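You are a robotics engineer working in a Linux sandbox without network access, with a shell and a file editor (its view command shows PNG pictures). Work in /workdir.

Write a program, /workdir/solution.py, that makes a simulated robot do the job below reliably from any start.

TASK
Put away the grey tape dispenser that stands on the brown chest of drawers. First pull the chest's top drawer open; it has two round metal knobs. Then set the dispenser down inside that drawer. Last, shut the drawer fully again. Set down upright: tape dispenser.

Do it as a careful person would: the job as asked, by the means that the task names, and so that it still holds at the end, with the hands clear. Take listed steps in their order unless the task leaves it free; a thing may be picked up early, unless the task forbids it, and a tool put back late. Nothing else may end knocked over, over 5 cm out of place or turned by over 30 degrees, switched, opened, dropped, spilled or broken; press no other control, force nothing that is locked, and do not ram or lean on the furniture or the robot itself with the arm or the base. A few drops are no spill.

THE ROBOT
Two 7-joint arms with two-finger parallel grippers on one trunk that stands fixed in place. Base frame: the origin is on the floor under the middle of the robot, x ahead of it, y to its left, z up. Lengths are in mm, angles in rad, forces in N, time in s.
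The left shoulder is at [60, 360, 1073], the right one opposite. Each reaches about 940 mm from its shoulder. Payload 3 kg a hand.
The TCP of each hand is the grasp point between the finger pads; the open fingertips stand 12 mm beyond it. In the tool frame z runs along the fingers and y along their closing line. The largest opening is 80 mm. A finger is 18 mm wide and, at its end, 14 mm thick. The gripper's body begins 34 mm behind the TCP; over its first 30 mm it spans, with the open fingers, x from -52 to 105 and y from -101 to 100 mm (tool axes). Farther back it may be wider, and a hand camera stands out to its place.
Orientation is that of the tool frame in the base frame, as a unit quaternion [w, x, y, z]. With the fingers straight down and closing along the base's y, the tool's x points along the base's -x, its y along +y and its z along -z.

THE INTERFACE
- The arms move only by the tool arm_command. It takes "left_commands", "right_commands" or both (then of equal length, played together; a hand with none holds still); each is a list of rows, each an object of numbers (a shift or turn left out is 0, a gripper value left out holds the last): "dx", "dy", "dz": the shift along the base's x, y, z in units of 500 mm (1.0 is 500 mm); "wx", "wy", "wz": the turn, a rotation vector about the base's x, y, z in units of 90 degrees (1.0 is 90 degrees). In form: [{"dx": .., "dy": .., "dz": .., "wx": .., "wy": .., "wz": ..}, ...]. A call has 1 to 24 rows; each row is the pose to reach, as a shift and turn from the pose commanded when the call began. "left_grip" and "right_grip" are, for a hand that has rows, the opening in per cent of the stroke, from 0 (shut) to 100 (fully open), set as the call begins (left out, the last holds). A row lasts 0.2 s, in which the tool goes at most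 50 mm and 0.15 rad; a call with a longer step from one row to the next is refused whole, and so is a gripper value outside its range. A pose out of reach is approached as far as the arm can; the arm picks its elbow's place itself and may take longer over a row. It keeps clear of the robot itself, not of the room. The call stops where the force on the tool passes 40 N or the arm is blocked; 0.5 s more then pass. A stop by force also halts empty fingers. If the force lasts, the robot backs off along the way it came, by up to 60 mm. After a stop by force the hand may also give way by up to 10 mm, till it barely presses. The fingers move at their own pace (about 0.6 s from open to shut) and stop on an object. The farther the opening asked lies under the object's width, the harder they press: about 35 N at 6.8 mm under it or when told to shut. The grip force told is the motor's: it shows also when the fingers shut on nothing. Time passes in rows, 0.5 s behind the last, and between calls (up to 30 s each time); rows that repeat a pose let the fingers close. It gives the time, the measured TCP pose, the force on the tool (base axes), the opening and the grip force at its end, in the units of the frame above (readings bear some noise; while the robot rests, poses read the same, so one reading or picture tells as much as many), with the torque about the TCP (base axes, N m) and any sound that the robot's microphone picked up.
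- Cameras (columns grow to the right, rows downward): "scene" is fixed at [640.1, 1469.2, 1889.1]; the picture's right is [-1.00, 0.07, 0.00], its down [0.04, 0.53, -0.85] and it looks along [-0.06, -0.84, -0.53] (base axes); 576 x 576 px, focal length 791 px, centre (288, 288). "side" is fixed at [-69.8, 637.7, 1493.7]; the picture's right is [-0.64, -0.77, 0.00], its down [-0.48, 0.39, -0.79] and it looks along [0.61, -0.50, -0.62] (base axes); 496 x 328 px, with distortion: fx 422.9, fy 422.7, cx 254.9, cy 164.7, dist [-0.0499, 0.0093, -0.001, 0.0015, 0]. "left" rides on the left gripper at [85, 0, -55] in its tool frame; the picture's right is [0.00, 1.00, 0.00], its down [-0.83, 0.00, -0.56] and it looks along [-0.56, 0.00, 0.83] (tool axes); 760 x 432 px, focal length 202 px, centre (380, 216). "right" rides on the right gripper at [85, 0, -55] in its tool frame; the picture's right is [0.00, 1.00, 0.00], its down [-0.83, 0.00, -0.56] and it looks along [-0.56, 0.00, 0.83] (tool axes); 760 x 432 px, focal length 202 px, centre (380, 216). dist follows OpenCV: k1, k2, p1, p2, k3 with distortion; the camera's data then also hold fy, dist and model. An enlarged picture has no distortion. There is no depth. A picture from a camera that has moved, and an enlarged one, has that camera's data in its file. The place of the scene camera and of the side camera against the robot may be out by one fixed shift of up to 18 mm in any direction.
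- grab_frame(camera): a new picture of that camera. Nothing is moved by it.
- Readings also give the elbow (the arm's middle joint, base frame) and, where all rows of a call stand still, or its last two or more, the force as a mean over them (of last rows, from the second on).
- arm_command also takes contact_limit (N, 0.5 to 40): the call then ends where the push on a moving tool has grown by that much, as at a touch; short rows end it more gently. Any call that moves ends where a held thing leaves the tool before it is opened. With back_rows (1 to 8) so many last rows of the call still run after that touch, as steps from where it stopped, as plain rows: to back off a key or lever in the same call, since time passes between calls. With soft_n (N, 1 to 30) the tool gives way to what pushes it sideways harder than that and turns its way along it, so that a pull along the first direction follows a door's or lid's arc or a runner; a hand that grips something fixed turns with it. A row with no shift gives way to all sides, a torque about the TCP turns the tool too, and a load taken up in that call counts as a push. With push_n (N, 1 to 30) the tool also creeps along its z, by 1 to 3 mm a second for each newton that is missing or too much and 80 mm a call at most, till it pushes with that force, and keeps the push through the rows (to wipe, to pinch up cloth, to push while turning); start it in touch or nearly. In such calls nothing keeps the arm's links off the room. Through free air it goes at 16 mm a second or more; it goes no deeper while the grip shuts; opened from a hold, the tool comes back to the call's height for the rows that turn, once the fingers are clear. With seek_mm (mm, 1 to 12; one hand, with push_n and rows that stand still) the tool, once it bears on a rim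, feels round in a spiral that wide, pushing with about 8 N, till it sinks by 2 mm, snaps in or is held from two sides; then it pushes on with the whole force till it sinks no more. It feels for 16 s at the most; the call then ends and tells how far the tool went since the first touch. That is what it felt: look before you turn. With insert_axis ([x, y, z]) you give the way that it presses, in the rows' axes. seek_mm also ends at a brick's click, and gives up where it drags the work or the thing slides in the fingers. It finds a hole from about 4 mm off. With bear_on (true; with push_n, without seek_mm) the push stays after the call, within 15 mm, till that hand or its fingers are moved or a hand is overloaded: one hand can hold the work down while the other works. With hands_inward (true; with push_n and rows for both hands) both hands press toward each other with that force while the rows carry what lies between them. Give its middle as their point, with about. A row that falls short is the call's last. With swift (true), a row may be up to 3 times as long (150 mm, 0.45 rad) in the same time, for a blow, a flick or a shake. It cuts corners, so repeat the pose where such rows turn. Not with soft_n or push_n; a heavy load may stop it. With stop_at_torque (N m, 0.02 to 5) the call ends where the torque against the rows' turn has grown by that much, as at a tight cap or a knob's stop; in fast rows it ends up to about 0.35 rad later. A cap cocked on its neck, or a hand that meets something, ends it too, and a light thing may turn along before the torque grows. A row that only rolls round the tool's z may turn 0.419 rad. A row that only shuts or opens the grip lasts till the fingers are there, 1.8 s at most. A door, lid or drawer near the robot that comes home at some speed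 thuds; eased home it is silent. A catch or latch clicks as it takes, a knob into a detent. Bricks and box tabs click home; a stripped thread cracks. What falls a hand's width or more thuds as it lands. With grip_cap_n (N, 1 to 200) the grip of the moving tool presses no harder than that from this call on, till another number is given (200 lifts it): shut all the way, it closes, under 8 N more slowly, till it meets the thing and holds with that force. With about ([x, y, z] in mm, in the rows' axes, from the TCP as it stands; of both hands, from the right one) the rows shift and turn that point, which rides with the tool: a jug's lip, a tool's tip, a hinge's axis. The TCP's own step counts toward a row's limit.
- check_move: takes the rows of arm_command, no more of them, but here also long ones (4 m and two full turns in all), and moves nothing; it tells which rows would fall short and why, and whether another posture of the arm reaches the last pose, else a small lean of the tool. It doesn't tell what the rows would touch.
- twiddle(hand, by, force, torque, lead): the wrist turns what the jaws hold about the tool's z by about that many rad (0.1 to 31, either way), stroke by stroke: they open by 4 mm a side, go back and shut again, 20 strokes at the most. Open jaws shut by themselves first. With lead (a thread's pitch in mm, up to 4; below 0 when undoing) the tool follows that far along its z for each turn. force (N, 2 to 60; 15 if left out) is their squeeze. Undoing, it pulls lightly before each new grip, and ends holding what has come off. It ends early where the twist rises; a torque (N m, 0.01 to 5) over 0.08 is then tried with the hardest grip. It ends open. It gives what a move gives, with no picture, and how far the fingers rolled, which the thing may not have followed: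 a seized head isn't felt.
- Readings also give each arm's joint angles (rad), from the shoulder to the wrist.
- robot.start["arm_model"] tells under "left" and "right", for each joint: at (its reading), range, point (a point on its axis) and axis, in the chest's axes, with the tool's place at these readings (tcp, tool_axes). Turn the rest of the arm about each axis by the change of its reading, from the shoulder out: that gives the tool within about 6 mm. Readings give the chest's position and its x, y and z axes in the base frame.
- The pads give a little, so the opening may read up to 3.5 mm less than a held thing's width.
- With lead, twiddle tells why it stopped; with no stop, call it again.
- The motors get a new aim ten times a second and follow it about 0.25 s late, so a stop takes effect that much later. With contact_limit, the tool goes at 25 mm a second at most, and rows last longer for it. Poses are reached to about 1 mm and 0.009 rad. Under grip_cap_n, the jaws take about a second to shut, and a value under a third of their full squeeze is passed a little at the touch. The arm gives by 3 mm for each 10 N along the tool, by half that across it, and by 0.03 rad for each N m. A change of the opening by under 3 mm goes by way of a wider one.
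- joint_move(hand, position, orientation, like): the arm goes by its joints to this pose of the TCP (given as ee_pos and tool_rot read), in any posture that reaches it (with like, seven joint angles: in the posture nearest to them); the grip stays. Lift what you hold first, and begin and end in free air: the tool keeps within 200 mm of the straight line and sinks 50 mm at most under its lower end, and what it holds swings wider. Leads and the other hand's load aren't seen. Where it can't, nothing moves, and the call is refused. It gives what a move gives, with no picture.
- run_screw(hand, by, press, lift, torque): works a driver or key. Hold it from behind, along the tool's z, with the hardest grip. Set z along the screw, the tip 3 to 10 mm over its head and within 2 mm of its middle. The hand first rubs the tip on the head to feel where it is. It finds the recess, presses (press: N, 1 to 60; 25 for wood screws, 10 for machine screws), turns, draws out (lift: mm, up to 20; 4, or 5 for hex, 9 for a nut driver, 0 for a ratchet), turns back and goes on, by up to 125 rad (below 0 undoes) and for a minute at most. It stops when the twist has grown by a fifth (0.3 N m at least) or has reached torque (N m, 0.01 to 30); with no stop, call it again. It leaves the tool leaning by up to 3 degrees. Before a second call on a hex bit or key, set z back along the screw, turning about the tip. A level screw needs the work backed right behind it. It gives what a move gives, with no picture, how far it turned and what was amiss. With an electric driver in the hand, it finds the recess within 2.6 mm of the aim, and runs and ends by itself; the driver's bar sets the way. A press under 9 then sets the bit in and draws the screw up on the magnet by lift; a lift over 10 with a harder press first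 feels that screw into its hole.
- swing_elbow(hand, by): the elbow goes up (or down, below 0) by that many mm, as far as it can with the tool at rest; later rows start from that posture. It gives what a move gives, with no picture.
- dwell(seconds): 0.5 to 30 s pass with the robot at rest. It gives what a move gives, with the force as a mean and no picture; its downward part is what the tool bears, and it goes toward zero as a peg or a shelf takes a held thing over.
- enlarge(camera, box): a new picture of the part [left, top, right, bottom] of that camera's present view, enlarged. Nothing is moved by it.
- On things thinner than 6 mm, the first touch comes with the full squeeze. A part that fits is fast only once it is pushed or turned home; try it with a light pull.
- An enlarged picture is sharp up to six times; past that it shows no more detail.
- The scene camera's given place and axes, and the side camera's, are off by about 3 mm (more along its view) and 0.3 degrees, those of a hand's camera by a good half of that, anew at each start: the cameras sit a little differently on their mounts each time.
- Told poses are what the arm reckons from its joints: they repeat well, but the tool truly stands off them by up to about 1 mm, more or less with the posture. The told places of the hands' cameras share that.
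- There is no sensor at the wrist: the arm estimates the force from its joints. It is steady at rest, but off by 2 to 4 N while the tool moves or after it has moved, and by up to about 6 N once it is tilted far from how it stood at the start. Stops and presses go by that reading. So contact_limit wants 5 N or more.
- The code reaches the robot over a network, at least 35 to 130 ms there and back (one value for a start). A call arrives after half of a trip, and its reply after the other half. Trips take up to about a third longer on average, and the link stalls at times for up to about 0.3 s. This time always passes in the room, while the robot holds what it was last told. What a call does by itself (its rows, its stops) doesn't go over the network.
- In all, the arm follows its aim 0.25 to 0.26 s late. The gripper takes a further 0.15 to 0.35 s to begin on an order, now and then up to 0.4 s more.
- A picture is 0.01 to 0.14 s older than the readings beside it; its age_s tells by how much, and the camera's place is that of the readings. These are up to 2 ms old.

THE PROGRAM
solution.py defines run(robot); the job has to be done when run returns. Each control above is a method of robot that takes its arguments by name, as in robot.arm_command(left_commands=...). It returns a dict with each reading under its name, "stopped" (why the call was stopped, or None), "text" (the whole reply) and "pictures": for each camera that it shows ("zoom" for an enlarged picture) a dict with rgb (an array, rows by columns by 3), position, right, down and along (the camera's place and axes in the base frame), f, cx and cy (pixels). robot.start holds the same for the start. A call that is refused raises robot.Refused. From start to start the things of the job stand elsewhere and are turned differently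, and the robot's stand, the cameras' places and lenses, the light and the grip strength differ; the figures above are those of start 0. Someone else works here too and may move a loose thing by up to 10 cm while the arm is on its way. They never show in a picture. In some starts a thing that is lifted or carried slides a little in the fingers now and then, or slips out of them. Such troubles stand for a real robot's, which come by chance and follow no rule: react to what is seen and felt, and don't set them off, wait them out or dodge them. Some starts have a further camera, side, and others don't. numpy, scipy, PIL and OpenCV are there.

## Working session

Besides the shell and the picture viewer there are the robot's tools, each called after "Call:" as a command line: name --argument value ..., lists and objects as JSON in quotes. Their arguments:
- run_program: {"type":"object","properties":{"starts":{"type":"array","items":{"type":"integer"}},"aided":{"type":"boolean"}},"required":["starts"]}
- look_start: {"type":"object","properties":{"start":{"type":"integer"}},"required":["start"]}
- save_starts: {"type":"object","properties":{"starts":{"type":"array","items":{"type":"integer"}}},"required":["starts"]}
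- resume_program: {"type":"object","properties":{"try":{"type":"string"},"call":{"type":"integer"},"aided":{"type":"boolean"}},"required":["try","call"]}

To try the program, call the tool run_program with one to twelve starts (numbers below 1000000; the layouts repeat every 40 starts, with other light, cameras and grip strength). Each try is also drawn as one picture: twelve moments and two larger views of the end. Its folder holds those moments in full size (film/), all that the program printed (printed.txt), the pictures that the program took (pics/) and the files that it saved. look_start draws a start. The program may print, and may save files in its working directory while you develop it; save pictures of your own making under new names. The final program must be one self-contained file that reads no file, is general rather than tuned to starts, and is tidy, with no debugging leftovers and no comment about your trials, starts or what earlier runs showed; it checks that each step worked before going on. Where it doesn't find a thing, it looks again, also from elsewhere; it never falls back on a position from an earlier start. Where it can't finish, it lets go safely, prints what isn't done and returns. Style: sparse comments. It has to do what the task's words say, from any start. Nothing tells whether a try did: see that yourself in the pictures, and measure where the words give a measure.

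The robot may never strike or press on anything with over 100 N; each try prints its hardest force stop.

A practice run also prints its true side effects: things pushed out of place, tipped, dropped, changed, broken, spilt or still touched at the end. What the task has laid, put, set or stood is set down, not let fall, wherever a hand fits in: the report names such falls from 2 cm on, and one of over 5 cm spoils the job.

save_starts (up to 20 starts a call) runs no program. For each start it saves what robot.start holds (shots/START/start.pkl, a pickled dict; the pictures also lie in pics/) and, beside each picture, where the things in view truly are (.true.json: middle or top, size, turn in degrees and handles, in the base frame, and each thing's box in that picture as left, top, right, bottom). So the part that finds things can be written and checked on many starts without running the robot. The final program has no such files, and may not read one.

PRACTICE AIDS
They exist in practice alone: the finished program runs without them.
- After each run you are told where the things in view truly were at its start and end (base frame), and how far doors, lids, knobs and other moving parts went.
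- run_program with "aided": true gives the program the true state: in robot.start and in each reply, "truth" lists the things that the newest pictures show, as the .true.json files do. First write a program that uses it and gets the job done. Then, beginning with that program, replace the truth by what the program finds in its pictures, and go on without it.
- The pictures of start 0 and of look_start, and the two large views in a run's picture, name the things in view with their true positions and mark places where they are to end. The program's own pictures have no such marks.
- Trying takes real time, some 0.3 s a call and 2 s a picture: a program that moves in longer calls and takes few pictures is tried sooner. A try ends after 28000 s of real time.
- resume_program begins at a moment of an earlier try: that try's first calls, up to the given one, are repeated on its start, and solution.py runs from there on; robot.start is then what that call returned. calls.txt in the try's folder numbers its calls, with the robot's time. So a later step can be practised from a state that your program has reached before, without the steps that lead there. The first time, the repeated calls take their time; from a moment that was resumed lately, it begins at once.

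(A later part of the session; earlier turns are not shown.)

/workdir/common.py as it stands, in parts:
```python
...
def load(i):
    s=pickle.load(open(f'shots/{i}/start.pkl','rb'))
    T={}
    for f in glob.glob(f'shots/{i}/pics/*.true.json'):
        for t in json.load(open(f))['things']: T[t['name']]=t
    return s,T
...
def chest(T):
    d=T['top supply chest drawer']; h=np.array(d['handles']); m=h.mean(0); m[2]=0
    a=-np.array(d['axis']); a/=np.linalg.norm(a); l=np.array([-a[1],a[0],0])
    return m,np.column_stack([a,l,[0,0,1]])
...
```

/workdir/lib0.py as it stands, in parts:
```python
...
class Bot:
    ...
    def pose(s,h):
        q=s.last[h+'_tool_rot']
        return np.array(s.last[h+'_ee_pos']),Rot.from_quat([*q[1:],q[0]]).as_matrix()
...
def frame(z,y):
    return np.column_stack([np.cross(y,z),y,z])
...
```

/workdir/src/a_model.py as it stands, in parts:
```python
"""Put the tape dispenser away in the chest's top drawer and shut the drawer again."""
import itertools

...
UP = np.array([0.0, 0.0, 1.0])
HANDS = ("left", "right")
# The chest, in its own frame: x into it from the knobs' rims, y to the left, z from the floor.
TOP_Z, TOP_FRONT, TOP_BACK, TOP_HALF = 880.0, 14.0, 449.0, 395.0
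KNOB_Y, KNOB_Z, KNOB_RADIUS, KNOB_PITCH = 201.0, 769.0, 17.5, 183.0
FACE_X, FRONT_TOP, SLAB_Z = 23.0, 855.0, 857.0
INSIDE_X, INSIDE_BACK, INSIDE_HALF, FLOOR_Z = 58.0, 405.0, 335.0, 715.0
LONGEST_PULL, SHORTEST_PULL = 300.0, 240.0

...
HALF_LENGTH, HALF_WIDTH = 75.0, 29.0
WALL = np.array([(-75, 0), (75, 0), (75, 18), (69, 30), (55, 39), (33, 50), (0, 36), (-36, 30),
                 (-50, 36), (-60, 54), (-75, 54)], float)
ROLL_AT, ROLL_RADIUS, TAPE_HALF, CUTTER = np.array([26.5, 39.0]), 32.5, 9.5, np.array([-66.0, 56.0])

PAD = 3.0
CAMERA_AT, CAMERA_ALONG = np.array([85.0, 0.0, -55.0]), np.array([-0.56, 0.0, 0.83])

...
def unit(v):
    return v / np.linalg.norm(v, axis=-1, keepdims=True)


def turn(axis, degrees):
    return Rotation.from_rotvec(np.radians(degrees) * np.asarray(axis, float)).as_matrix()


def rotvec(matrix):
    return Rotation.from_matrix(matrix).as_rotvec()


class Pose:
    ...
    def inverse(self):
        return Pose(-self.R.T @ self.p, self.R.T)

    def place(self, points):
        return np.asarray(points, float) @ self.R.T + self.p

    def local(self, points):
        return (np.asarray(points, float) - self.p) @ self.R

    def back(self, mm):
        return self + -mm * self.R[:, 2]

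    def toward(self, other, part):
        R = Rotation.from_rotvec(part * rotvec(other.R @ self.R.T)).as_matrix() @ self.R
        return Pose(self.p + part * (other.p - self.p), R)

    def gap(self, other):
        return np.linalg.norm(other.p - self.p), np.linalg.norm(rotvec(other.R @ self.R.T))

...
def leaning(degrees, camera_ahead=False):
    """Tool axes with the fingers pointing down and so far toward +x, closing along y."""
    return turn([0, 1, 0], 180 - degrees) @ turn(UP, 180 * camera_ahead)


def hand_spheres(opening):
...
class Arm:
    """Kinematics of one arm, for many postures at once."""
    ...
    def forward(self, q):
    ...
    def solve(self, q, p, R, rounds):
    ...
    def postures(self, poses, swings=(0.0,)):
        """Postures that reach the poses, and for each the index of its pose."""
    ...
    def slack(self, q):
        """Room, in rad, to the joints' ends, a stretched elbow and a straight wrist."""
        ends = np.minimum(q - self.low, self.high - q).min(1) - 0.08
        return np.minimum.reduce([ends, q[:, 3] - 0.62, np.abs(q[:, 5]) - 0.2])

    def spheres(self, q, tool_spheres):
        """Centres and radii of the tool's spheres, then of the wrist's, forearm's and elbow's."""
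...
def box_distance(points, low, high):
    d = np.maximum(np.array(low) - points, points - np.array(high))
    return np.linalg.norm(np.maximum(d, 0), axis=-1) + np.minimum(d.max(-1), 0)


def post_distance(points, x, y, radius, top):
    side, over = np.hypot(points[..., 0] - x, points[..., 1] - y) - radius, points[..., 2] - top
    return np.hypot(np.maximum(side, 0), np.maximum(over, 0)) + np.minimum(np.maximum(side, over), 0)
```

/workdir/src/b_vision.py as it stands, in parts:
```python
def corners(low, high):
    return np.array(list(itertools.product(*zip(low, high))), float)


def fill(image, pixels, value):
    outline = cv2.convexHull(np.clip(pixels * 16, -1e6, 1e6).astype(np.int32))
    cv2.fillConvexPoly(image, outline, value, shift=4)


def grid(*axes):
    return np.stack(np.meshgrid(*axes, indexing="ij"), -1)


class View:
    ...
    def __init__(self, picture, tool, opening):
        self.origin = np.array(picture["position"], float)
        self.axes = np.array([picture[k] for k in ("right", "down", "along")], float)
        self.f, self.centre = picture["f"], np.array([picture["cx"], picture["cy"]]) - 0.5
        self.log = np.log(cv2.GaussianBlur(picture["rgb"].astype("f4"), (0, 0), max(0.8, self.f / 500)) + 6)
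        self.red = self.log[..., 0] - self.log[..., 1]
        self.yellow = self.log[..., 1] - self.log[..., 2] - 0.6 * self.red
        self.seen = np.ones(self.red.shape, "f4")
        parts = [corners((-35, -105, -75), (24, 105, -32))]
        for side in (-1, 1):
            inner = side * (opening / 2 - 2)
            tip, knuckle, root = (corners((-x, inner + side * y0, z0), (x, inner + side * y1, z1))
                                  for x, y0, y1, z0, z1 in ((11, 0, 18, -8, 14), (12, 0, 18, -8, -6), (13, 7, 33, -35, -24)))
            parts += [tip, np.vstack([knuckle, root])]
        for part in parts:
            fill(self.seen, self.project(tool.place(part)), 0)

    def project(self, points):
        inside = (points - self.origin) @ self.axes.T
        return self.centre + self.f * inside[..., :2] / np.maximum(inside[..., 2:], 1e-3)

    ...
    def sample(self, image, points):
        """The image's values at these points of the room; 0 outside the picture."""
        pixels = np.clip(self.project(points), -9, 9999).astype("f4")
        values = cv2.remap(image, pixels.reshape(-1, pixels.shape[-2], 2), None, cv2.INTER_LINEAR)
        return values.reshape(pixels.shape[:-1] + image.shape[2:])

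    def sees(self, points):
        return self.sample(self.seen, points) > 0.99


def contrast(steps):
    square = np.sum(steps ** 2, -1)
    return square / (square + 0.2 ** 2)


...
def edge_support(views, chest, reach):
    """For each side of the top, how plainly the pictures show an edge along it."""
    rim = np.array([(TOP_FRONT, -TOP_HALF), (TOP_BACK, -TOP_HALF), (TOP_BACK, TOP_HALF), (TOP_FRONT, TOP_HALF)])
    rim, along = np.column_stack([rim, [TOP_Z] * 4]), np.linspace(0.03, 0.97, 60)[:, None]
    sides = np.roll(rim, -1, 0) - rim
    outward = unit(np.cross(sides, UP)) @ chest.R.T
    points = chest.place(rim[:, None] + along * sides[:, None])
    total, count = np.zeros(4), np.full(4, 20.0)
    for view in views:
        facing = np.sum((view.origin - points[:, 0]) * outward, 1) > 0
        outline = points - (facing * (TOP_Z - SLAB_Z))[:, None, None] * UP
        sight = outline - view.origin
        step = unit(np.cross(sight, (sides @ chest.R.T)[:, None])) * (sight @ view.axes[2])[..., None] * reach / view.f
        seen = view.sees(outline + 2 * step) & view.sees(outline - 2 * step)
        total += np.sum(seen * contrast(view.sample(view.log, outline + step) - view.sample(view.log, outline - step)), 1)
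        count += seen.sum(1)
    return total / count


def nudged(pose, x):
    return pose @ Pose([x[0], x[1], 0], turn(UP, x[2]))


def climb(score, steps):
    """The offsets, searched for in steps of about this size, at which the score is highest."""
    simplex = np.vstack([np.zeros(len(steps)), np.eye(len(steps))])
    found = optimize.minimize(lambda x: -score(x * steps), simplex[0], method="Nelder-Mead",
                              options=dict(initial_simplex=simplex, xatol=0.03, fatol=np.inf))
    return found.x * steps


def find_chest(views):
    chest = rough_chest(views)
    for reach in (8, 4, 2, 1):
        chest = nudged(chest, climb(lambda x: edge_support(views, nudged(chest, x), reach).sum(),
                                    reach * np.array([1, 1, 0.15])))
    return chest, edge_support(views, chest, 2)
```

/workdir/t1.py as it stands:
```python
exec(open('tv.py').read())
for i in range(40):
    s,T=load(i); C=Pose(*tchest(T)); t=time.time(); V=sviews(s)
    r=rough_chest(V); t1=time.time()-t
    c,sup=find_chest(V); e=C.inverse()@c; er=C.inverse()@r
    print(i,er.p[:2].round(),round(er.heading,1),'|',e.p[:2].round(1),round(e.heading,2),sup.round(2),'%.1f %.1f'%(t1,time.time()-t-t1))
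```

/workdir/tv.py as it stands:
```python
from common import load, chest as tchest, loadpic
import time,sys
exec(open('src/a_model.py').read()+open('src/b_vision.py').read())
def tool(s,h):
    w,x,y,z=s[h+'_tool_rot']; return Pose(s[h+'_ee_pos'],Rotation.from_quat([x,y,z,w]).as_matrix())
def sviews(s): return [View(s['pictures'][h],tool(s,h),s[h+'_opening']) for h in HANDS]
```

```bash
cd /workdir; python - <<'E'
import re
s=open('src/a_model.py').read()
s=s.replace('880.0, 14.0, 449.0, 395.0','880.0, 13.0, 459.0, 398.0')
s=s.replace('FACE_X, FRONT_TOP, SLAB_Z = 23.0, 855.0, 857.0','FACE_X, FRONT_TOP, BEVEL = 23.0, 855.0, 4.0')
open('src/a_model.py','w').write(s)
s=open('src/b_vision.py').read()
s=s.replace('(facing * (TOP_Z - SLAB_Z))','(facing * BEVEL)').replace('corners((-35, -105, -75), (24, 105, -32))','corners((-35, -105, -75), (19, 105, -34))')
open('src/b_vision.py','w').write(s)
E
python t1.py; ls runs/*/pics | head -60
```

```text
0 [-1.  2.] 0.0 | [0.4 0.1] 0.04 [0.62 0.69 0.68 0.76] 0.2 0.3
1 [-1. -2.] 0.0 | [-0.6  2.6] -0.07 [0.68 0.6  0.39 0.71] 0.2 0.3
2 [ 3. -2.] 0.0 | [0.9 0.9] 0.0 [0.58 0.7  0.65 0.79] 0.2 0.3
3 [-1.  2.] 0.0 | [-1.2  1. ] -0.01 [0.72 0.74 0.76 0.73] 0.2 0.3
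4 [ 3. -1.] 0.0 | [1.9 3.1] 0.07 [0.7  0.61 0.58 0.68] 0.2 0.3
5 [-3. -1.] 0.0 | [-0.   1.5] 0.1 [0.71 0.65 0.48 0.73] 0.2 0.3
6 [1. 1.] 0.0 | [-0.1 26.9] 0.01 [0.28 0.6  0.18 0.72] 0.2 0.3
7 [-1. -4.] 0.0 | [-3.6  1.1] -0.45 [0.71 0.42 0.   0.39] 0.2 0.3
8 [1. 2.] 0.0 | [-0.3  1. ] 0.12 [0.62 0.64 0.51 0.81] 0.2 0.3
9 [-3.  5.] 0.0 | [-0.5  1.6] 0.14 [0.5  0.61 0.49 0.7 ] 0.2 0.3
10 [ 3. -2.] 0.0 | [ 1.6 -6.4] 0.08 [0.62 0.57 0.46 0.79] 0.2 0.3
11 [-3.  2.] 0.0 | [0.2 2.8] 0.09 [0.58 0.64 0.57 0.79] 0.2 0.3
12 [ 1. -1.] 0.0 | [1.5 1.3] 0.16 [0.58 0.45 0.76 0.67] 0.2 0.3
13 [3. 5.] 0.0 | [1.5 0.1] 0.23 [0.7  0.56 0.69 0.76] 0.2 0.3
14 [-7.  4.] 0.0 | [-2.1 11.2] -0.29 [0.64 0.58 0.12 0.77] 0.2 0.3
15 [-3. -4.] 0.0 | [ 1.4 -3.8] 0.65 [0.62 0.51 0.57 0.66] 0.2 0.3
16 [-1.  3.] 0.0 | [1.6 1.3] 0.04 [0.61 0.63 0.48 0.71] 0.2 0.3
17 [-5.  4.] 0.0 | [-1.3  2.3] -0.11 [0.62 0.56 0.68 0.81] 0.2 0.3
18 [-1.  3.] 0.0 | [1.5 4. ] -0.65 [0.67 0.7  0.57 0.54] 0.2 0.3
19 [1. 6.] 0.0 | [2.3 2.8] -0.14 [0.66 0.57 0.44 0.6 ] 0.2 0.3
20 [-1.  2.] 0.0 | [-0.5  0.9] -0.13 [0.62 0.64 0.64 0.73] 0.2 0.3
21 [1. 0.] 0.0 | [0.2 0. ] 0.02 [0.68 0.44 0.57 0.68] 0.2 0.3
22 [3. 2.] 0.0 | [1.5 0.2] 0.12 [0.67 0.7  0.57 0.79] 0.2 0.3
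23 [1. 4.] 0.0 | [2. 2.] 0.2 [0.56 0.52 0.   0.71] 0.2 0.3
24 [ 5. -4.] 0.0 | [ 1.4 -2.2] 0.35 [0.66 0.68 0.73 0.77] 0.2 0.2
25 [-1.  3.] 0.0 | [1.1 0.6] 0.25 [0.6  0.62 0.49 0.7 ] 0.2 0.2
26 [ 1. -1.] 0.0 | [ 4.2 -0.3] 0.35 [0.53 0.41 0.66 0.74] 0.2 0.3
27 [-5.  5.] 0.0 | [-2.1  0.5] -0.06 [0.63 0.52 0.6  0.78] 0.2 0.3
28 [ 5. -2.] 0.0 | [ 3.8 -1. ] 0.28 [0.68 0.56 0.56 0.78] 0.2 0.3
29 [-1. -4.] 0.0 | [-1.2 -0.4] -0.05 [0.71 0.7  0.66 0.76] 0.2 0.3
30 [-1.  2.] 0.0 | [-1.2  1.4] -0.05 [0.68 0.59 0.71 0.8 ] 0.2 0.3
31 [-3.  5.] 0.0 | [-1.5  4.5] 0.15 [0.67 0.55 0.57 0.74] 0.2 0.3
32 [3. 0.] 0.0 | [0.5 0.4] -0.08 [0.62 0.67 0.71 0.81] 0.2 0.3
33 [ 3. -2.] 0.0 | [ 1.2 -4.3] 0.23 [0.62 0.66 0.7  0.74] 0.2 0.3
34 [-1.  2.] 0.0 | [-1.1  0.5] -0.06 [0.55 0.63 0.65 0.65] 0.2 0.3
35 [-1.  3.] 0.0 | [0.1 1.6] 0.02 [0.7  0.59 0.51 0.71] 0.2 0.3
36 [3. 1.] 0.0 | [-3.8 41.4] -3.12 [0.11 0.37 0.2  0.46] 0.2 0.3
37 [-3.  2.] 0.0 | [-0.   1.4] -0.03 [0.7  0.61 0.68 0.67] 0.2 0.3
38 [ 3. -1.] 0.0 | [0.8 2.1] -0.05 [0.66 0.58 0.61 0.69] 0.2 0.3
39 [-1.  3.] 0.0 | [1.2 0.7] 0.23 [0.71 0.62 0.62 0.68] 0.2 0.3
runs/003_start8/pics:
000_left.json
000_left.png
000_right.json
000_right.png
000_scene.json
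000_scene.png
000_side.json
000_side.png
003_right.json
003_right.png
004_zoom.json
004_zoom.png
008_right.json
008_right.png
009_zoom.json
009_zoom.png
011_right.json
011_right.png
012_zoom.json
012_zoom.png
015_right.json
015_right.png
016_zoom.json
016_zoom.png
018_zoom.json
018_zoom.png
027_right.json
027_right.png
029_right.json
029_right.png
030_scene.json
030_scene.png

runs/004_start34/pics:
000_left.json
000_left.png
000_right.json
000_right.png
000_scene.json
000_scene.png
000_side.json
000_side.png
003_right.json
003_right.png
004_zoom.json
004_zoom.png
007_right.json
007_right.png
008_zoom.json
008_zoom.png
010_right.json
010_right.png
011_zoom.json
011_zoom.png
019_right.json
019_right.png
022_right.json
022_right.png
027_right.json
```

```bash
cd /workdir; sed -i 's/for reach in (8, 4, 2, 1):/for reach in (3, 1.5):/' src/b_vision.py; python t1.py | awk '{print}' | cut -d'|' -f2 | tr '\n' ';'; echo
cat > src/b2_vision.py <<'E'


def ring(count):
    angles = np.linspace(0, 2 * np.pi, count, endpoint=False)
    return np.column_stack([np.cos(angles), np.sin(angles)])


def spot_knob(view, guess, inward, within):
    """The point beside the guess on whose line of sight a knob's head lies, or None."""
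    sight = unit(guess - view.origin)
    along = unit(inward - sight * (inward @ sight))
    across = np.cross(sight, along)
    short = np.hypot(KNOB_RADIUS * (inward @ sight), KNOB_DEPTH * (inward @ along))
    outline = ring(40) @ np.array([KNOB_RADIUS * across, short * along])
    normal = unit(ring(40) @ np.array([short * across, KNOB_RADIUS * along]))
    step = 1.5 * normal * max(1, np.linalg.norm(guess - view.origin) / view.f)
    line = np.arange(-within, within + 0.1, 0.75)
    places = guess + grid(line, line).reshape(-1, 2) @ np.array([across, along])
    inner, outer = (view.sample(view.log, places[:, None] + outline + s * step) for s in (-1, 1))
    seen = view.sees(places[:, None] + outline + step)
    greyer = np.clip((outer - inner) @ [1, -0.5, -0.5] / 0.1, -1, 1)
    score = np.mean(seen * (contrast(outer - inner) + greyer), 1) / 2
    view.knob_score = score.max()
    return places[score.argmax()] if score.max() > 0.3 else None


def meet(sightings, guess, trust):
    """The point nearest to the lines of sight, drawn toward the guess axis by axis."""
    matrix = guess.R @ np.diag(trust) @ guess.R.T
    vector = matrix @ guess.p
    for origin, point in sightings:
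        sight = unit(point - origin)
        across = (np.eye(3) - np.outer(sight, sight)) * 150 / np.linalg.norm(point - origin)
        matrix, vector = matrix + across, vector + across @ point
    return np.linalg.solve(matrix, vector)


def ramp(values, low, high):
    return np.clip((values - low) / (high - low), 0, 1)


def top_points(cell, inset):
    return grid(np.arange(TOP_FRONT + inset, TOP_BACK - inset, cell),
                np.arange(inset - TOP_HALF, TOP_HALF - inset, cell), [TOP_Z])[:, :, 0]


def classify(view, chest):
    """How much each pixel looks like the top's wood, and like tape; None if too little of the top shows."""
    points = chest.place(top_points(10, 10))
    points = points[view.sees(points)]
    if len(points) < 300:
        return None
    red, yellow = (np.percentile(view.sample(image, points), 60) for image in (view.red, view.yellow))
    wood = ramp(view.red, red - 0.14, red - 0.07)
    tape = ramp(view.yellow, yellow + 0.10, yellow + 0.20) * ramp(view.red, red - 0.32, red - 0.27)
    return wood * (1 - tape) * view.seen, tape * view.seen


def prism(outline, low, high):
    return np.array([(x, y, z) for x, z in outline for y in (low, high)], float)


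SIDES = [np.vstack([WALL[(WALL[:, 0] >= a) & (WALL[:, 0] <= b)], [(a, 0), (b, 0)]])
         for a, b in ((-75, -50), (-50, -36), (-36, 0), (0, 75))]
BODY = [prism(side, -HALF_WIDTH, HALF_WIDTH) for side in SIDES]
TAPE = [prism(ROLL_AT + ROLL_RADIUS * ring(14), -TAPE_HALF, TAPE_HALF),
        prism([CUTTER, ROLL_AT + (-5, ROLL_RADIUS)], -TAPE_HALF, TAPE_HALF)]
NEAR = {s: [prism(side, 21 * s, HALF_WIDTH * s) for side in SIDES] + [prism(ROLL_AT + 16 * ring(8), 10 * s, 21 * s)]
        for s in (-1, 1)}


class Sighting:
    """The part of a picture round a place, for comparing with drawings of the dispenser."""

    def __init__(self, view, wood, tape, place):
        self.view = view
        pixels = view.project(place + corners((-120, -120, -50), (120, 120, 40)))
        self.corner = np.clip(pixels.min(0), 0, None).astype(int)
        end = np.clip(pixels.max(0), self.corner + 1, 9999).astype(int)
        wood, self.tape, self.seen = (a[self.corner[1]:end[1], self.corner[0]:end[0]] for a in (wood, tape, view.seen))
        self.pixel_area = ((place - view.origin) @ view.axes[2] / view.f) ** 2
        other = self.seen - wood - self.tape
        self.gain = (0.4 * (other - wood) - self.tape, 2 * self.tape - wood)

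    def drawing(self, pose):
        image = np.zeros(self.tape.shape, np.uint8)
        side = pose.local(self.view.origin)[1]
        near = NEAR[np.sign(side)] if abs(side) > 21 else []
        for parts, label in ((BODY, 1), (TAPE, 2), (near, 1)):
            for part in parts if image.size else ():
                fill(image, self.view.project(pose.place(part)) - self.corner, label)
        return image

    def score(self, pose):
        image = self.drawing(pose)
        return self.pixel_area * (self.gain[0][image == 1].sum() + self.gain[1][image == 2].sum())

    def overlap(self, pose):
        drawn = (self.drawing(pose) == 2) * self.seen
        return self.pixel_area * np.array([np.minimum(drawn, self.tape).sum(), np.maximum(drawn, self.tape).sum()])


def fit_dispenser(classed, poses):
    """The best upright pose near one of the given ones, and the share of tape that it explains."""
    sightings = [Sighting(*entry, poses[0].p + 50 * UP) for entry in classed]

    def score(pose):
        return sum(s.score(pose) for s in sightings)

    def refined(pose, size):
        return nudged(pose, climb(lambda x: score(nudged(pose, x)), size * np.array([1.0, 0.7, 1.0])))

    best = max((refined(pose, 10) for pose in sorted(poses, key=score)[-3:]), key=score)
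    best = max([refined(best @ Pose([6, 0, 0], turn(UP, 180)), 8), refined(best, 3)], key=score)
    both, either = sum(s.overlap(best) for s in sightings)
    return best, both / max(either, 500)


def find_dispenser(classed, chest, level, low, high):
    """The dispenser standing at this level within a part of the chest's plan."""
    points = chest.place(grid(np.arange(low[0], high[0], 4), np.arange(low[1], high[1], 4), [level + 60])[:, :, 0])
    votes = sum(np.sqrt(cv2.GaussianBlur(view.sample(tape, points), (0, 0), 6)) for view, _, tape in classed)
    middle = points[np.unravel_index(votes.argmax(), votes.shape)] - 60 * UP
    return fit_dispenser(classed, [Pose(middle, turn(UP, a)) @ Pose([-10, 0, 0], np.eye(3)) for a in range(0, 360, 15)])


class Things:
    """The room that other things take on the top: all that no picture shows to be empty."""
    CELL = 6.0

    def __init__(self, classed, chest, dispenser):
        plan = top_points(self.CELL, 8)
        self.cells = plan[:, :, None] + np.arange(24, TALLEST, self.CELL)[:, None] * UP
        self.corner, points = self.cells[0, 0, 0], chest.place(self.cells)
        empty, hidden = np.zeros(points.shape[:3], bool), np.zeros(points.shape[:3])
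        for view, wood, _ in classed:
            eye = chest.local(view.origin)
            behind = eye + (self.cells - eye) * (eye[2] - TOP_Z) / (eye[2] - self.cells[..., 2:])
            told = view.sees(points) & (box_distance(behind[..., :2], (TOP_FRONT, -TOP_HALF), (TOP_BACK, TOP_HALF)) < -6)
            bare = view.sample(ndimage.grey_opening(wood, 3), points) > 0.6
            empty |= told & bare
            hidden += told & ~bare
        own = box_distance(dispenser.local(points), (-HALF_LENGTH, -HALF_WIDTH, 0), (HALF_LENGTH, HALF_WIDTH, 200)) < 7
        solid = ndimage.binary_opening(~empty & ~own & (hidden >= min(2, len(classed))), np.ones((2, 2, 2)))
        labels, _ = ndimage.label(solid)
        self.solid = solid & np.isin(labels, labels[:, :, 0])
        padded = np.pad(self.solid, 10)
        self.field = (ndimage.distance_transform_edt(~padded) - 0.5) * self.CELL if solid.any() else padded + 99.0

    def distance(self, points):
        at = np.round((points - self.corner) / self.CELL).astype(int) + 10
        return self.field[tuple(np.moveaxis(np.clip(at, 0, np.array(self.field.shape) - 1), -1, 0))]
E
python - <<'E'
s=open('/workdir/src/a_model.py').read()
s=s.replace('KNOB_Y, KNOB_Z, KNOB_RADIUS, KNOB_PITCH = 201.0, 769.0, 17.5, 183.0','KNOB_Y, KNOB_Z, KNOB_RADIUS, KNOB_DEPTH = 201.0, 769.0, 17.3, 6.5')
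s=s.replace('LONGEST_PULL, SHORTEST_PULL = 300.0, 240.0','PULLS, TALLEST, HOVER_Z = (300.0, 280.0, 260.0, 240.0), 110.0, 1060.0')
open('/workdir/src/a_model.py','w').write(s)
s=open('/workdir/tv.py').read()
s=s.replace("open('src/b_vision.py').read())","open('src/b_vision.py').read()+open('src/b2_vision.py').read())")
open('/workdir/tv.py','w').write(s)
E
cat > t4.py <<'E'
exec(open('tv.py').read())
for i in range(40):
    s,T=load(i); C=Pose(*tchest(T)); t=time.time(); V=sviews(s)
    cl=[(v,*k) for v in V for k in [classify(v,C)] if k]
    d,fit=find_dispenser(cl,C,TOP_Z,(TOP_FRONT,-TOP_HALF),(TOP_BACK,TOP_HALF))
    tt=T['tape dispenser']; D=Pose([*tt['centre'][:2],880],turn(UP,tt['yaw'])); e=D.inverse()@d
    ks=[]
    for v in V:
        for sd in(-1,1):
            k=C.place([0,sd*KNOB_Y,KNOB_Z]); o=C.local(v.origin)
            if o[0]<-30 and v.sees(k[None])[0]:
                p=spot_knob(v,k+[3,3,0],C.R[:,0],15); ks.append((round(v.knob_score,2),None if p is None else round(np.linalg.norm(np.cross(p-k,unit(k-v.origin))),1)))
    print(i,len(cl),e.p[:2].round(1),round(e.heading,1),round(fit,2),'%.1fs'%(time.time()-t),' '.join('%s/%s'%k for k in ks))
E
python t4.py
```

```text
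 [ 0.1 -0.2] 0.06 [0.62 0.69 0.68 0.75] 0.3 0.4; [-0.5  2.5] -0.06 [0.68 0.6  0.39 0.71] 0.3 0.3; [1.3 1.2] 0.03 [0.58 0.7  0.65 0.79] 0.3 0.4; [-0.9  0.2] 0.06 [0.72 0.74 0.76 0.74] 0.3 0.3; [2.2 2.7] 0.15 [0.7  0.61 0.58 0.67] 0.3 0.3; [0.  1.2] 0.06 [0.71 0.66 0.48 0.73] 0.3 0.3; [-0.3 -1.7] 0.12 [0.71 0.6  0.7  0.71] 0.3 0.4; [-0.5 -1.6] 0.26 [0.71 0.46 0.   0.51] 0.3 0.4; [-0.   1.1] 0.12 [0.62 0.64 0.51 0.81] 0.3 0.3; [-0.4  1.5] 0.19 [0.49 0.61 0.49 0.7 ] 0.3 0.4; [ 1.7 -5.3] 0.07 [0.61 0.57 0.48 0.79] 0.3 0.4; [0.5 2.3] 0.12 [0.58 0.64 0.58 0.79] 0.3 0.3; [1.  1.4] 0.0 [0.58 0.47 0.76 0.67] 0.3 0.4; [1.1 0.1] 0.16 [0.7  0.57 0.69 0.76] 0.3 0.3; [-2.1  2. ] -0.19 [0.58 0.57 0.44 0.76] 0.3 0.4; [ 2.5 -3.1] 0.2 [0.61 0.5  0.55 0.72] 0.3 0.3; [2.3 1. ] 0.42 [0.6  0.63 0.49 0.7 ] 0.3 0.4; [-1.5  2. ] -0.16 [0.62 0.56 0.68 0.81] 0.3 0.4; [2.  0.5] 0.13 [0.65 0.7  0.67 0.65] 0.3 0.4; [1.2 1.6] 0.12 [0.66 0.5  0.46 0.66] 0.3 0.3; [-0.7  1. ] -0.19 [0.62 0.64 0.64 0.74] 0.3 0.3; [1.9 1.2] -0.25 [0.68 0.53 0.56 0.62] 0.3 0.3; [ 1.5 -0.5] 0.18 [0.67 0.7  0.58 0.79] 0.3 0.3; [2.2 3.7] 0.27 [0.56 0.52 0.   0.71] 0.3 0.4; [ 1.5 -1.9] 0.32 [0.66 0.68 0.73 0.77] 0.3 0.3; [1.  0.3] 0.24 [0.59 0.62 0.49 0.7 ] 0.3 0.3; [ 4.6 -0.7] 0.51 [0.53 0.42 0.65 0.74] 0.3 0.4; [-1.4  0.7] -0.14 [0.62 0.53 0.6  0.78] 0.3 0.4; [ 4.1 -0.9] 0.42 [0.68 0.54 0.58 0.78] 0.3 0.4; [-1.3 -1.2] -0.14 [0.7  0.7  0.69 0.76] 0.3 0.3; [-1.4  1.6] -0.01 [0.68 0.59 0.71 0.8 ] 0.3 0.4; [-1.4  4.6] 0.12 [0.67 0.55 0.57 0.74] 0.3 0.4; [0.5 1. ] -0.1 [0.62 0.67 0.7  0.81] 0.3 0.3; [ 1.  -3.8] 0.18 [0.62 0.65 0.71 0.74] 0.3 0.4; [-1.1  1.9] 0.21 [0.66 0.61 0.65 0.66] 0.3 0.4; [0.2 2.3] 0.08 [0.7  0.59 0.56 0.71] 0.3 0.4; [ 2.5 -1.9] -0.08 [0.41 0.39 0.52 0.67] 0.3 0.4; [-0.7  0.5] 0.07 [0.7  0.61 0.69 0.68] 0.3 0.3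; [0.9 2.5] -0.07 [0.66 0.58 0.61 0.69] 0.3 0.4; [1.3 0.5] 0.27 [0.71 0.62 0.62 0.68] 0.3 0.3;
0 2 [-0.2  1.5] -0.6 0.73 0.2s 0.95/3.1 0.97/1.0
1 2 [-211.2 -109.1] -168.2 0.07 0.2s 0.9/5.3 0.88/5.0
2 2 [ 3.  -1.3] -1.6 0.76 0.2s 0.79/2.2 0.92/3.5 0.97/2.0 0.97/1.0
3 2 [0.7 0.2] 0.4 0.78 0.2s 
4 2 [ 0.2 -0.3] 1.0 0.67 0.2s 0.86/3.6 0.9/5.2
5 2 [-3.   2.1] -1.4 0.67 0.2s 0.77/2.5 0.96/1.9 0.92/3.1 0.94/2.8
6 2 [ 4.6 -0.6] -1.2 0.85 0.2s 0.91/3.8 0.91/4.1
7 2 [-0.9 -0.5] 0.6 0.55 0.2s 0.88/7.3 0.84/9.5
8 2 [-2.5 -0.9] -0.0 0.57 0.2s 0.96/4.0 0.94/4.5 0.96/2.1 0.97/3.5
9 2 [ 1.5 -1.3] -1.4 0.44 0.2s 0.91/1.6 0.81/6.6
10 2 [ 0.8 -5.4] 1.1 0.65 0.2s 0.95/8.0 0.87/5.7 0.95/2.4 0.95/0.7
11 2 [ 1.5 -1.5] 0.1 0.57 0.2s 0.74/3.2 0.97/4.3 0.91/3.0 0.93/2.4
12 2 [1.3 5.6] 0.7 0.71 0.2s 0.92/6.8 0.81/11.3
13 2 [-165.9  195.8] -129.9 0.07 0.2s 0.72/7.2 0.93/4.5 0.95/12.6 0.93/9.8
14 2 [-0.4 -1.9] 0.2 0.66 0.2s 0.9/2.5 0.88/2.8 0.92/0.9 0.74/1.6
15 2 [279.3  25.7] -44.2 0.05 0.2s 0.94/6.9 0.85/6.3
16 2 [ 4.6 -5.6] -8.5 0.53 0.2s 0.85/6.0 0.85/3.8
17 2 [ 1.7 -4. ] -2.7 0.75 0.2s 0.99/4.0 0.82/2.8 0.98/3.1 0.92/4.4
18 2 [ 4.9 -0.2] -2.4 0.62 0.2s 0.9/1.2 0.85/3.4
19 2 [1.7 1.7] -2.0 0.69 0.2s 0.78/7.9 0.76/2.7
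20 2 [1.7 0.4] -0.1 0.54 0.2s 0.75/5.2 0.94/4.9
21 2 [1.3 0.1] 0.6 0.74 0.2s 0.91/2.1 0.83/5.9
22 2 [5.5 3.1] 1.8 0.66 0.2s 0.9/5.5 0.93/4.6 0.92/1.3 0.92/4.2
23 2 [-1.4 -1.2] 3.2 0.56 0.2s 0.75/10.9
24 2 [ 5.7 -2.6] -0.0 0.68 0.2s 0.76/4.3 0.93/4.2 0.97/2.3 0.96/2.9
25 2 [-190.6  132.2] -40.3 0.03 0.2s 0.93/6.0 0.8/2.4
26 2 [-2.9 -6.3] 3.4 0.68 0.2s 0.71/7.0 0.91/1.9 0.96/10.3 0.91/9.6
27 2 [-0.5 -0.4] 0.3 0.81 0.2s 0.76/1.0 0.91/2.5 0.92/1.7 0.83/2.4
28 2 [ 1.  -2.4] 1.7 0.75 0.3s 0.66/9.4 0.93/1.9 0.89/4.3 0.86/3.4
29 2 [ 2.6 -1.4] 0.3 0.63 0.2s 0.84/3.5 0.97/2.4 0.93/0.7 0.96/3.7
30 2 [ 2.1 -1.2] 0.9 0.64 0.2s 0.76/3.4 0.94/3.4 0.96/8.5 0.96/3.6
31 2 [ 1.9 -0.2] 0.2 0.72 0.2s 0.92/7.9 0.85/4.1
32 2 [0.5 0.6] 1.0 0.49 0.2s 0.93/5.5 0.91/3.9 0.97/0.8 0.93/2.2
33 2 [4.6 3.2] -1.3 0.66 0.2s 0.85/4.5 0.86/3.3 0.97/3.0 0.98/2.6
34 2 [ 0.9 -1. ] 0.4 0.77 0.2s 0.85/3.4 0.88/1.5
35 2 [2.3 2.8] 2.7 0.69 0.2s 0.94/4.7 0.91/3.8
36 2 [ 194.4 -192.5] 88.8 0.03 0.2s 0.93/14.3 0.87/10.7
37 2 [-0.   3.8] -0.4 0.78 0.2s 0.9/3.6 0.88/2.5
38 2 [-0.6  1.1] -0.9 0.62 0.2s 0.91/8.6 0.89/5.6
39 2 [ 2.6 -0.5] -0.9 0.7 0.2s 0.9/4.4 0.86/1.9
```

```bash
cd /workdir; cat > src/c_plan.py <<'E'


OPEN_HAND = hand_spheres(80)
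DISPENSER = np.array([(x, y, 23, 18) for x in np.linspace(-61, 61, 6) for y in (-15, 15)]
                     + [(x, 0, 52, 20) for x in (-58, -15, 28)], float)
# Grips as the tool's lean and the pads' place on the side walls: to carry it, and only to slide it.
CARRY_GRIPS = ((0, 10, 38), (15, 8, 36), (-15, 16, 40), (25, 10, 39), (-30, 22, 39.5), (-40, 24, 39))
SLIDE_GRIPS = ((0, -65, 34), (20, -65, 34), (40, -65, 34), (58, -65, 36), (-25, 52, 29), (-45, 52, 29), (-60, 52, 30))
SWINGS = (-1.2, -0.6, 0.0, 0.6, 1.2)


def grip_pose(lean, x, z, flipped):
    return Pose([x, 0, z], leaning(lean, flipped)).back(PAD)


def raised(pose, z, shift=0):
    return Pose(np.append(pose.p[:2], z) + shift, pose.R)


def parked(arm):
    return Pose([330, 490 * arm.side, 1250], leaning(0))


class Planner:
    """Finds postures and routes that keep clear of the room and the robot."""

    def __init__(self, arms, chest):
        self.arms, self.chest, self.pull, self.things = arms, chest, 0.0, None
        self.rest = {hand: arm.solve(arm.at[None], parked(arm).p[None], leaning(0)[None], 30)[0]
                     for hand, arm in arms.items()}

    def room(self, points, things):
        at, front = self.chest.local(points), FACE_X - self.pull
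        boxes = [((TOP_FRONT, -TOP_HALF, FRONT_TOP), (TOP_BACK, TOP_HALF, TOP_Z if things else TOP_Z + TALLEST)),
                 ((FACE_X, -TOP_HALF, 0), (TOP_BACK, TOP_HALF, FRONT_TOP)),
                 ((front, -TOP_HALF, 660), (INSIDE_X - self.pull, TOP_HALF, FRONT_TOP)),
                 ((front, -TOP_HALF, 660), (FACE_X, TOP_HALF, FLOOR_Z)),
                 ((front, -TOP_HALF, 660), (FACE_X, -INSIDE_HALF, FRONT_TOP)),
                 ((front, INSIDE_HALF, 660), (FACE_X, TOP_HALF, FRONT_TOP)), *SURROUNDINGS]
        distances = [box_distance(at, *box) for box in boxes]
        return np.minimum.reduce(distances + ([things.distance(at)] if things else []))

    def clearance(self, hand, q, spheres, things=None):
        arm, other = self.arms[hand], next(name for name in HANDS if name != hand)
        centres, radii = arm.spheres(q, spheres)
        radii[len(spheres):] += 15
        own, far = (np.minimum(post_distance(centres, *self.arms[name].shoulder[:2], 95, 1100),
                               np.linalg.norm(centres - self.arms[name].shoulder, axis=-1) - 140) for name in (hand, other))
        own[:, -5:] = np.inf
        idle, sizes = self.arms[other].spheres(self.rest[other], IDLE_HAND)
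        idle = (np.linalg.norm(centres[:, :, None] - idle[0], axis=-1) - sizes).min(2) - 25
        return (np.minimum.reduce([self.room(centres, things), box_distance(centres, *BEAM) - 8, own, far, idle]) - radii).min(1)

    def trace(self, hand, q, routes, spheres, things=None):
        """Follows each route from its posture as the arm would; gives the last postures and a cost."""
        arm, q = self.arms[hand], q.copy()
        room, slack = self.clearance(hand, q, spheres, things), arm.slack(q)
        for leg in zip(*routes):
            live = np.flatnonzero((room > 3) & (slack > 0))
            if not len(live):
                break
            p, R = arm.forward(q[live])[:2]
            shift = np.array([leg[i].p for i in live]) - p
            spin = rotvec(np.array([leg[i].R for i in live]) @ R.transpose(0, 2, 1))
            count = int(max(np.linalg.norm(shift, axis=1).max() / 30, np.linalg.norm(spin, axis=1).max() / 0.2)) + 1
            for part in np.arange(1, count + 1) / count:
                q[live], error = arm.solve(q[live], p + part * shift, Rotation.from_rotvec(part * spin).as_matrix() @ R, 3)
                room[live] = np.minimum(room[live], self.clearance(hand, q[live], spheres, things))
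                slack[live] = np.minimum(slack[live], np.where(error < 4e-3, arm.slack(q[live]), -1))
        elbow = arm.forward(q)[2][:, 3, 2]
        cost = 2 * ramp(-room, -18, -3) + 2 * ramp(-slack, -0.35, 0) + ramp(-elbow, -1350, -1100)
        return q, np.where((room > 3) & (slack > 0), cost, np.inf)

    def reach(self, hand, routes, spheres, things=None, swings=SWINGS):
        """Postures at the routes' first poses that get to their ends: those, the last ones, route and cost."""
        q, index = self.arms[hand].postures([route[0] for route in routes], swings)
        if not len(q):
            return q, q, index, np.zeros(0)
        last, cost = self.trace(hand, q, [routes[i] for i in index], spheres, things)
        good = np.isfinite(cost)
        return q[good], last[good], index[good], cost[good]

    def travel_cost(self, start, goal):
        return 0.15 * np.abs(goal - start) @ [1, 1, 1, 1, 0.7, 0.7, 0.5]

    def ways(self, hand, start, goal):
        """Clear ways through the joints' space, each as its postures, the shortest first."""
        arm, random = self.arms[hand], np.random.default_rng(0)
        middle = (start + goal) / 2
        vias = np.vstack([middle, self.rest[hand], middle + random.normal(size=(200, 7)) * np.linspace(0.1, 0.7, 200)[:, None]])
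        vias, parts = np.clip(vias, arm.low + 0.1, arm.high - 0.1), np.linspace(0, 1, 13)[1:, None]
        need = min(40, self.clearance(hand, np.array([start, goal]), OPEN_HAND).min() - 3)
        for via in sorted(vias, key=lambda v: np.linalg.norm(v - start) + np.linalg.norm(v - goal)):
            if self.clearance(hand, np.vstack([start + parts * (via - start), via + parts * (goal - via)]), OPEN_HAND).min() > need:
                yield [goal] if np.allclose(via, middle) else [via, goal]

    def knob(self, side, pull):
        return self.chest @ Pose([-pull, side * KNOB_Y, KNOB_Z], np.eye(3))

    def knob_route(self, knob, tilt, roll):
        """Poses on the knob, beside it and high over it."""
        rolled = knob @ Pose([0, 0, 0], turn([1, 0, 0], roll))
        grip = rolled @ Pose([0, 0, 0], leaning(tilt)).back(PAD)
        entry = grip + rolled.R @ [-15, 0, 50]
        return [grip, entry, raised(entry, HOVER_Z, -30 * knob.R[:, 0])]

    def knob_options(self):
        """Ways to pull the drawer out far enough, the best first."""
        grips = list(itertools.product((1, -1), (38, 45, 55), range(-75, 76, 15)))
        shut = [self.knob_route(self.knob(side, 0), tilt, roll) for side, tilt, roll in grips]
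        options = []
        for hand in HANDS:
            q, hover, index, cost = self.reach(hand, shut, OPEN_HAND)
            for pull in PULLS if len(q) else ():
                out = [[pose + -pull * self.chest.R[:, 0] for pose in shut[i]] for i in index]
                pulled, pulling = self.trace(hand, q, [route[:1] for route in out], hand_spheres(35))
                opened = copy.copy(self)
                opened.pull = pull
                leaving = opened.trace(hand, pulled, [route[1:] for route in out], OPEN_HAND)[1]
                total = cost + pulling + leaving + self.travel_cost(self.rest[hand], hover) + (PULLS[0] - pull) / 8
                options += [(total[k] + abs(grips[i][2]) / 60, hand, hover[k], pull, *grips[i])
                            for k, i in enumerate(index) if np.isfinite(total[k])]
        return sorted(options, key=lambda option: option[0])

    def view_options(self, eye, target, postures):
        """Postures that put a hand's camera near the eye's place, facing the target."""
        options = []
        for hand, arm in self.arms.items():
            poses, moved = [], []
            for nearer, swing, offset in itertools.product((0, 70, 140, 220, 320), (0, -40, 40), (8, 30)):
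                at = eye + nearer * unit((arm.shoulder - eye) * [1, 1, 0])
                sight = target - at
                heading = np.degrees(np.arctan2(sight[1], sight[0]))
                R = turn(UP, heading + swing) @ leaning(np.degrees(np.arctan2(np.hypot(*sight[:2]), -sight[2])) - offset)
                poses.append(Pose(at - R @ CAMERA_AT, R))
                moved.append(nearer / 50 + abs(swing) / 100)
            q, _, index, cost = self.reach(hand, [[pose] for pose in poses], OPEN_HAND, swings=(0.0,))
            cost += self.travel_cost(postures[hand], q) + np.array(moved)[index] + self.switch_cost(hand, postures)
            options += [(c, hand, posture) for c, posture in zip(cost, q)]
        return sorted(options, key=lambda option: option[0])

    def switch_cost(self, hand, postures):
        return sum(2.0 * (np.abs(q - self.rest[name]).max() > 0.3) for name, q in postures.items() if name != hand)

    def grip_route(self, hand, dispenser, grip):
        """Poses on the dispenser, just off it and high over it."""
        on = dispenser @ grip_pose(*grip)
        near = on.back(45) + 10 * UP
        return [on, near, raised(near, HOVER_Z, 50 * unit((self.arms[hand].shoulder - on.p) * [1, 1, 0]))]

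    def grip_options(self, dispensers, table, swings=SWINGS):
        """Ways to take hold of the dispenser at any of these places, the best first."""
        choices = [(k, (*grip, flipped)) for k in range(len(dispensers)) for grip in table for flipped in (False, True)]
        options = []
        for hand in HANDS:
            routes = [self.grip_route(hand, dispensers[k], grip) for k, grip in choices]
            q, hover, index, cost = self.reach(hand, routes, OPEN_HAND, self.things, swings)
            cost += self.travel_cost(self.rest[hand], hover)
            options += [(cost[j] + abs(choices[i][1][0]) / 30, hand, hover[j], q[j], *choices[i]) for j, i in enumerate(index)]
        return sorted(options, key=lambda option: option[0])

    def holding(self, grip):
        held = np.column_stack([grip_pose(*grip).local(DISPENSER[:, :3]), DISPENSER[:, 3]])
        return np.vstack([hand_spheres(2 * HALF_WIDTH), held])

    def carry_route(self, dispenser, spot, grip, height):
        level = TOP_Z + height
        return [pose @ grip_pose(*grip) for pose in (raised(dispenser, level), raised(spot, level), spot)]

    def best_carry(self, hand, q, dispenser, grip, spots):
        """The best route to one of the spots in the drawer, with that spot, or None."""
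        best = (np.inf, None)
        for height in (45, TALLEST + 15):
            routes = [self.carry_route(dispenser, spot, grip, height) for _, spot in spots]
            last, cost = self.trace(hand, np.tile(q, (len(spots), 1)), routes, self.holding(grip), self.things)
            live = np.flatnonzero(np.isfinite(cost))
            if len(live):
                leave = [self.grip_route(hand, spots[i][1], grip)[0] + 50 * UP for i in live]
                cost[live] += self.trace(hand, last[live], [[p] for p in leave], OPEN_HAND, self.things)[1]
                cost += height / 60 + np.array([c + np.dot(dispenser.gap(spot), [1 / 300, 0.6]) for c, spot in spots])
                best = min(best, (cost.min(), (routes[cost.argmin()], spots[cost.argmin()][1])), key=lambda b: b[0])
        return best

    def spots(self, clutter):
        """Places on the open drawer's floor, each with a cost for what lies near it."""
        spots, low, high = [], INSIDE_X - self.pull, TOP_FRONT
        for x, y, heading in itertools.product((low + high) / 2 + np.arange(-30, 31, 15), range(-210, 211, 70), range(0, 360, 30)):
            spot = self.chest @ Pose([x, y, FLOOR_Z], turn(UP, heading))
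            body = self.chest.local(spot.place(DISPENSER[:, :3]))
            if low + 26 < body[:, 0].min() and body[:, 0].max() < high - 26:
                spots.append((clutter(spot), spot))
        return spots

    def slide_options(self, dispenser):
        """Ways to slide the dispenser over the top to where it can be picked up."""
        def free(pose):
            body = self.chest.local(pose.place(DISPENSER[:12, :3]))
            inside = box_distance(body[:, :2], (TOP_FRONT, -TOP_HALF), (TOP_BACK, TOP_HALF)).max()
            return min(-inside - 5, self.things.distance(body).min() - 18)

        moves = itertools.product((-130, -65, 0, 65, 130), (-100, -50, 0, 50, 100), (-35, 0, 35))
        goals = [goal for goal in (nudged(dispenser, move) for move in moves) if free(goal) > 12
                 and min(free(dispenser.toward(goal, t)) for t in (0.2, 0.4, 0.6, 0.8)) > min(8, free(dispenser) - 3)]
        after = np.full(len(goals), 12.0) + [min(np.linalg.norm(g.p - a.shoulder) for a in self.arms.values()) / 30 for g in goals]
        for cost, *_, k, _ in self.grip_options(goals, CARRY_GRIPS[::2], (0.0,)) if goals else ():
            after[k] = min(after[k], cost)
        after += [np.dot(dispenser.gap(goal), [1 / 150, 1]) for goal in goals]
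        options = []
        for cost, hand, hover, q, _, grip in self.grip_options([dispenser], CARRY_GRIPS + SLIDE_GRIPS)[:12] if goals else ():
            routes = [self.grip_route(hand, goal, grip) for goal in goals]
            total = cost + after + self.trace(hand, np.tile(q, (len(goals), 1)), routes, OPEN_HAND, self.things)[1]
            if np.isfinite(total.min()):
                options.append((total.min(), hand, hover, grip, goals[total.argmin()]))
        return sorted(options, key=lambda option: option[0])
E
python - <<'E'
s=open('/workdir/src/a_model.py').read()
s=s.replace('import itertools','import copy\nimport itertools')
s=s.replace('''PAD = 3.0
''','''# The walls behind and beside it and the shelf, as boxes in the same frame.
SURROUNDINGS = (((440, -3000, 0), (900, 3000, 3000)), ((-3000, -1500, 0), (900, -1070, 3000)),
                ((-1500, -1500, 0), (-470, -650, 3000)))

PAD = 3.0
BEAM = ((-150, -510, 680), (150, 510, 740))
IDLE_HAND = np.array([(0, 0, -60, 125), (0, 0, -190, 70)], float)
''')
s=s.replace('q[:, 3] - 0.62','(q[:, 3] - 0.72) * 0.7')
open('/workdir/src/a_model.py','w').write(s)
s=open('/workdir/tv.py').read()
s=s.replace("open('src/b2_vision.py').read())","open('src/b2_vision.py').read()+open('src/c_plan.py').read())")
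s+='''
class TrueThings:
    def __init__(s,T,C): s.T,s.C=T,C
    def distance(s,at):
        d=np.full(at.shape[:-1],99.); T,C=s.T,s.C
        if 'mug' in T:
            mg=T['mug']; y=np.radians(mg['yaw']); e=np.array([np.cos(y),np.sin(y),0]); mc=np.array(mg['centre'])-19*e
            d=np.minimum(d,np.minimum(post_distance(at,*C.local(mc)[:2],39,975),post_distance(at,*C.local(mc+60*e)[:2],15,965)))
        if 'hole punch' in T:
            pc=C.local(T['hole punch']['centre']); d=np.minimum(d,box_distance(at,(pc[0]-57,pc[1]-53,880),(pc[0]+57,pc[1]+53,958)))
        return d-MARG
MARG=3
def tdisp(T):
    tt=T['tape dispenser']; return Pose([*tt['centre'][:2],tt['foot_top_z'][0]],turn(UP,tt['yaw']))
'''
open('/workdir/tv.py','w').write(s)
E
cat > t5.py <<'E'
exec(open('tv.py').read())
seen={}
for i in range(40):
    s,T=load(i); C=Pose(*tchest(T)); key=tuple((C.p/5).round())
    if key in seen: continue
    seen[key]=1; t=time.time()
    P=Planner({h:Arm(s,h) for h in HANDS},C); o=P.knob_options()
    print(i,C.p[:2],round(C.heading),len(o),'%.1fs'%(time.time()-t),*[(round(float(x[0]),1),x[1],x[2].round(1).tolist(),*x[3:]) for x in o[:1]])
E
OMP_NUM_THREADS=1 python t5.py
```

```text
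0 [535. -50.] 0 67 4.4s (12.2, 'left', [2.0, 0.0, -1.1, 2.3, -1.1, 1.4, 1.1], 240.0, 1, 38, 60)
1 [ 767. -152.] 45 1094 5.5s (4.4, 'right', [-0.2, 0.3, 0.4, 2.0, 1.5, 1.2, -0.9], 300.0, 1, 45, 75)
2 [ 585. -100.] 0 339 5.2s (6.4, 'left', [1.6, 0.3, -0.8, 2.1, -1.0, 1.3, 1.0], 300.0, 1, 38, 60)
4 [696.5 -11. ] 45 1469 7.2s (3.2, 'right', [0.5, 0.5, -0.4, 1.7, 1.5, 0.6, -1.7], 300.0, -1, 55, 0)
6 [767. -11.] 45 1537 6.1s (3.8, 'left', [0.4, -0.1, 0.1, 2.4, -1.7, 0.6, -3.2], 300.0, 1, 45, -45)
7 [550. 485.] 90 847 3.2s (4.1, 'left', [-1.2, -0.8, 1.3, 2.5, -0.2, 1.4, 1.0], 300.0, 1, 45, 45)
8 [635. -50.] 0 581 5.7s (4.3, 'left', [1.3, 0.3, -0.5, 2.1, -1.4, 1.3, 0.9], 300.0, 1, 45, 75)
9 [ 802.5 -117. ] 45 861 4.6s (4.1, 'right', [0.0, 0.3, 0.3, 1.9, 1.4, 1.0, -0.9], 300.0, 1, 45, 60)
11 [ 585. -200.] 0 292 5.5s (6.5, 'left', [1.8, 0.4, -1.0, 1.9, -0.8, 1.0, 1.0], 280.0, 1, 45, 45)
12 [838.  -81.5] 45 1176 4.8s (3.8, 'right', [0.3, 0.4, 0.1, 1.8, 1.3, 0.8, -1.0], 300.0, 1, 45, 45)
14 [ 535. -550.] 0 982 4.4s (2.9, 'right', [-0.7, 0.0, -0.2, 2.2, 1.1, 0.9, -1.5], 300.0, -1, 45, 15)
15 [767. -81.] 45 1196 5.7s (4.2, 'left', [0.9, -0.0, -0.3, 2.4, -1.9, 0.7, -2.8], 300.0, 1, 45, -60)
16 [ 732. -117.] 45 1202 6.1s (3.5, 'right', [0.3, 0.6, -0.4, 1.6, 1.4, 0.8, -1.7], 300.0, -1, 55, 0)
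17 [ 635. -250.] 0 848 5.8s (4.3, 'right', [1.5, 0.4, -0.8, 1.9, -1.0, 1.2, 0.9], 300.0, 1, 45, -60)
19 [650. 435.] 90 756 3.0s (4.6, 'left', [-1.4, -1.0, 1.4, 2.3, 0.1, 1.4, 1.1], 300.0, 1, 45, 30)
23 [600. 435.] 90 1063 4.1s (4.7, 'left', [1.1, 0.2, -0.9, 2.1, -0.5, 1.9, 1.4], 300.0, 1, 45, 60)
32 [585.   0.] 0 416 4.8s (7.7, 'right', [1.8, 0.0, -1.1, 2.3, -1.3, 1.3, 1.0], 300.0, -1, 38, -60)
36 [732. -46.] 45 1442 6.6s (3.9, 'left', [0.7, -0.1, -0.1, 2.4, -1.6, 0.7, -3.2], 300.0, 1, 45, -45)
```

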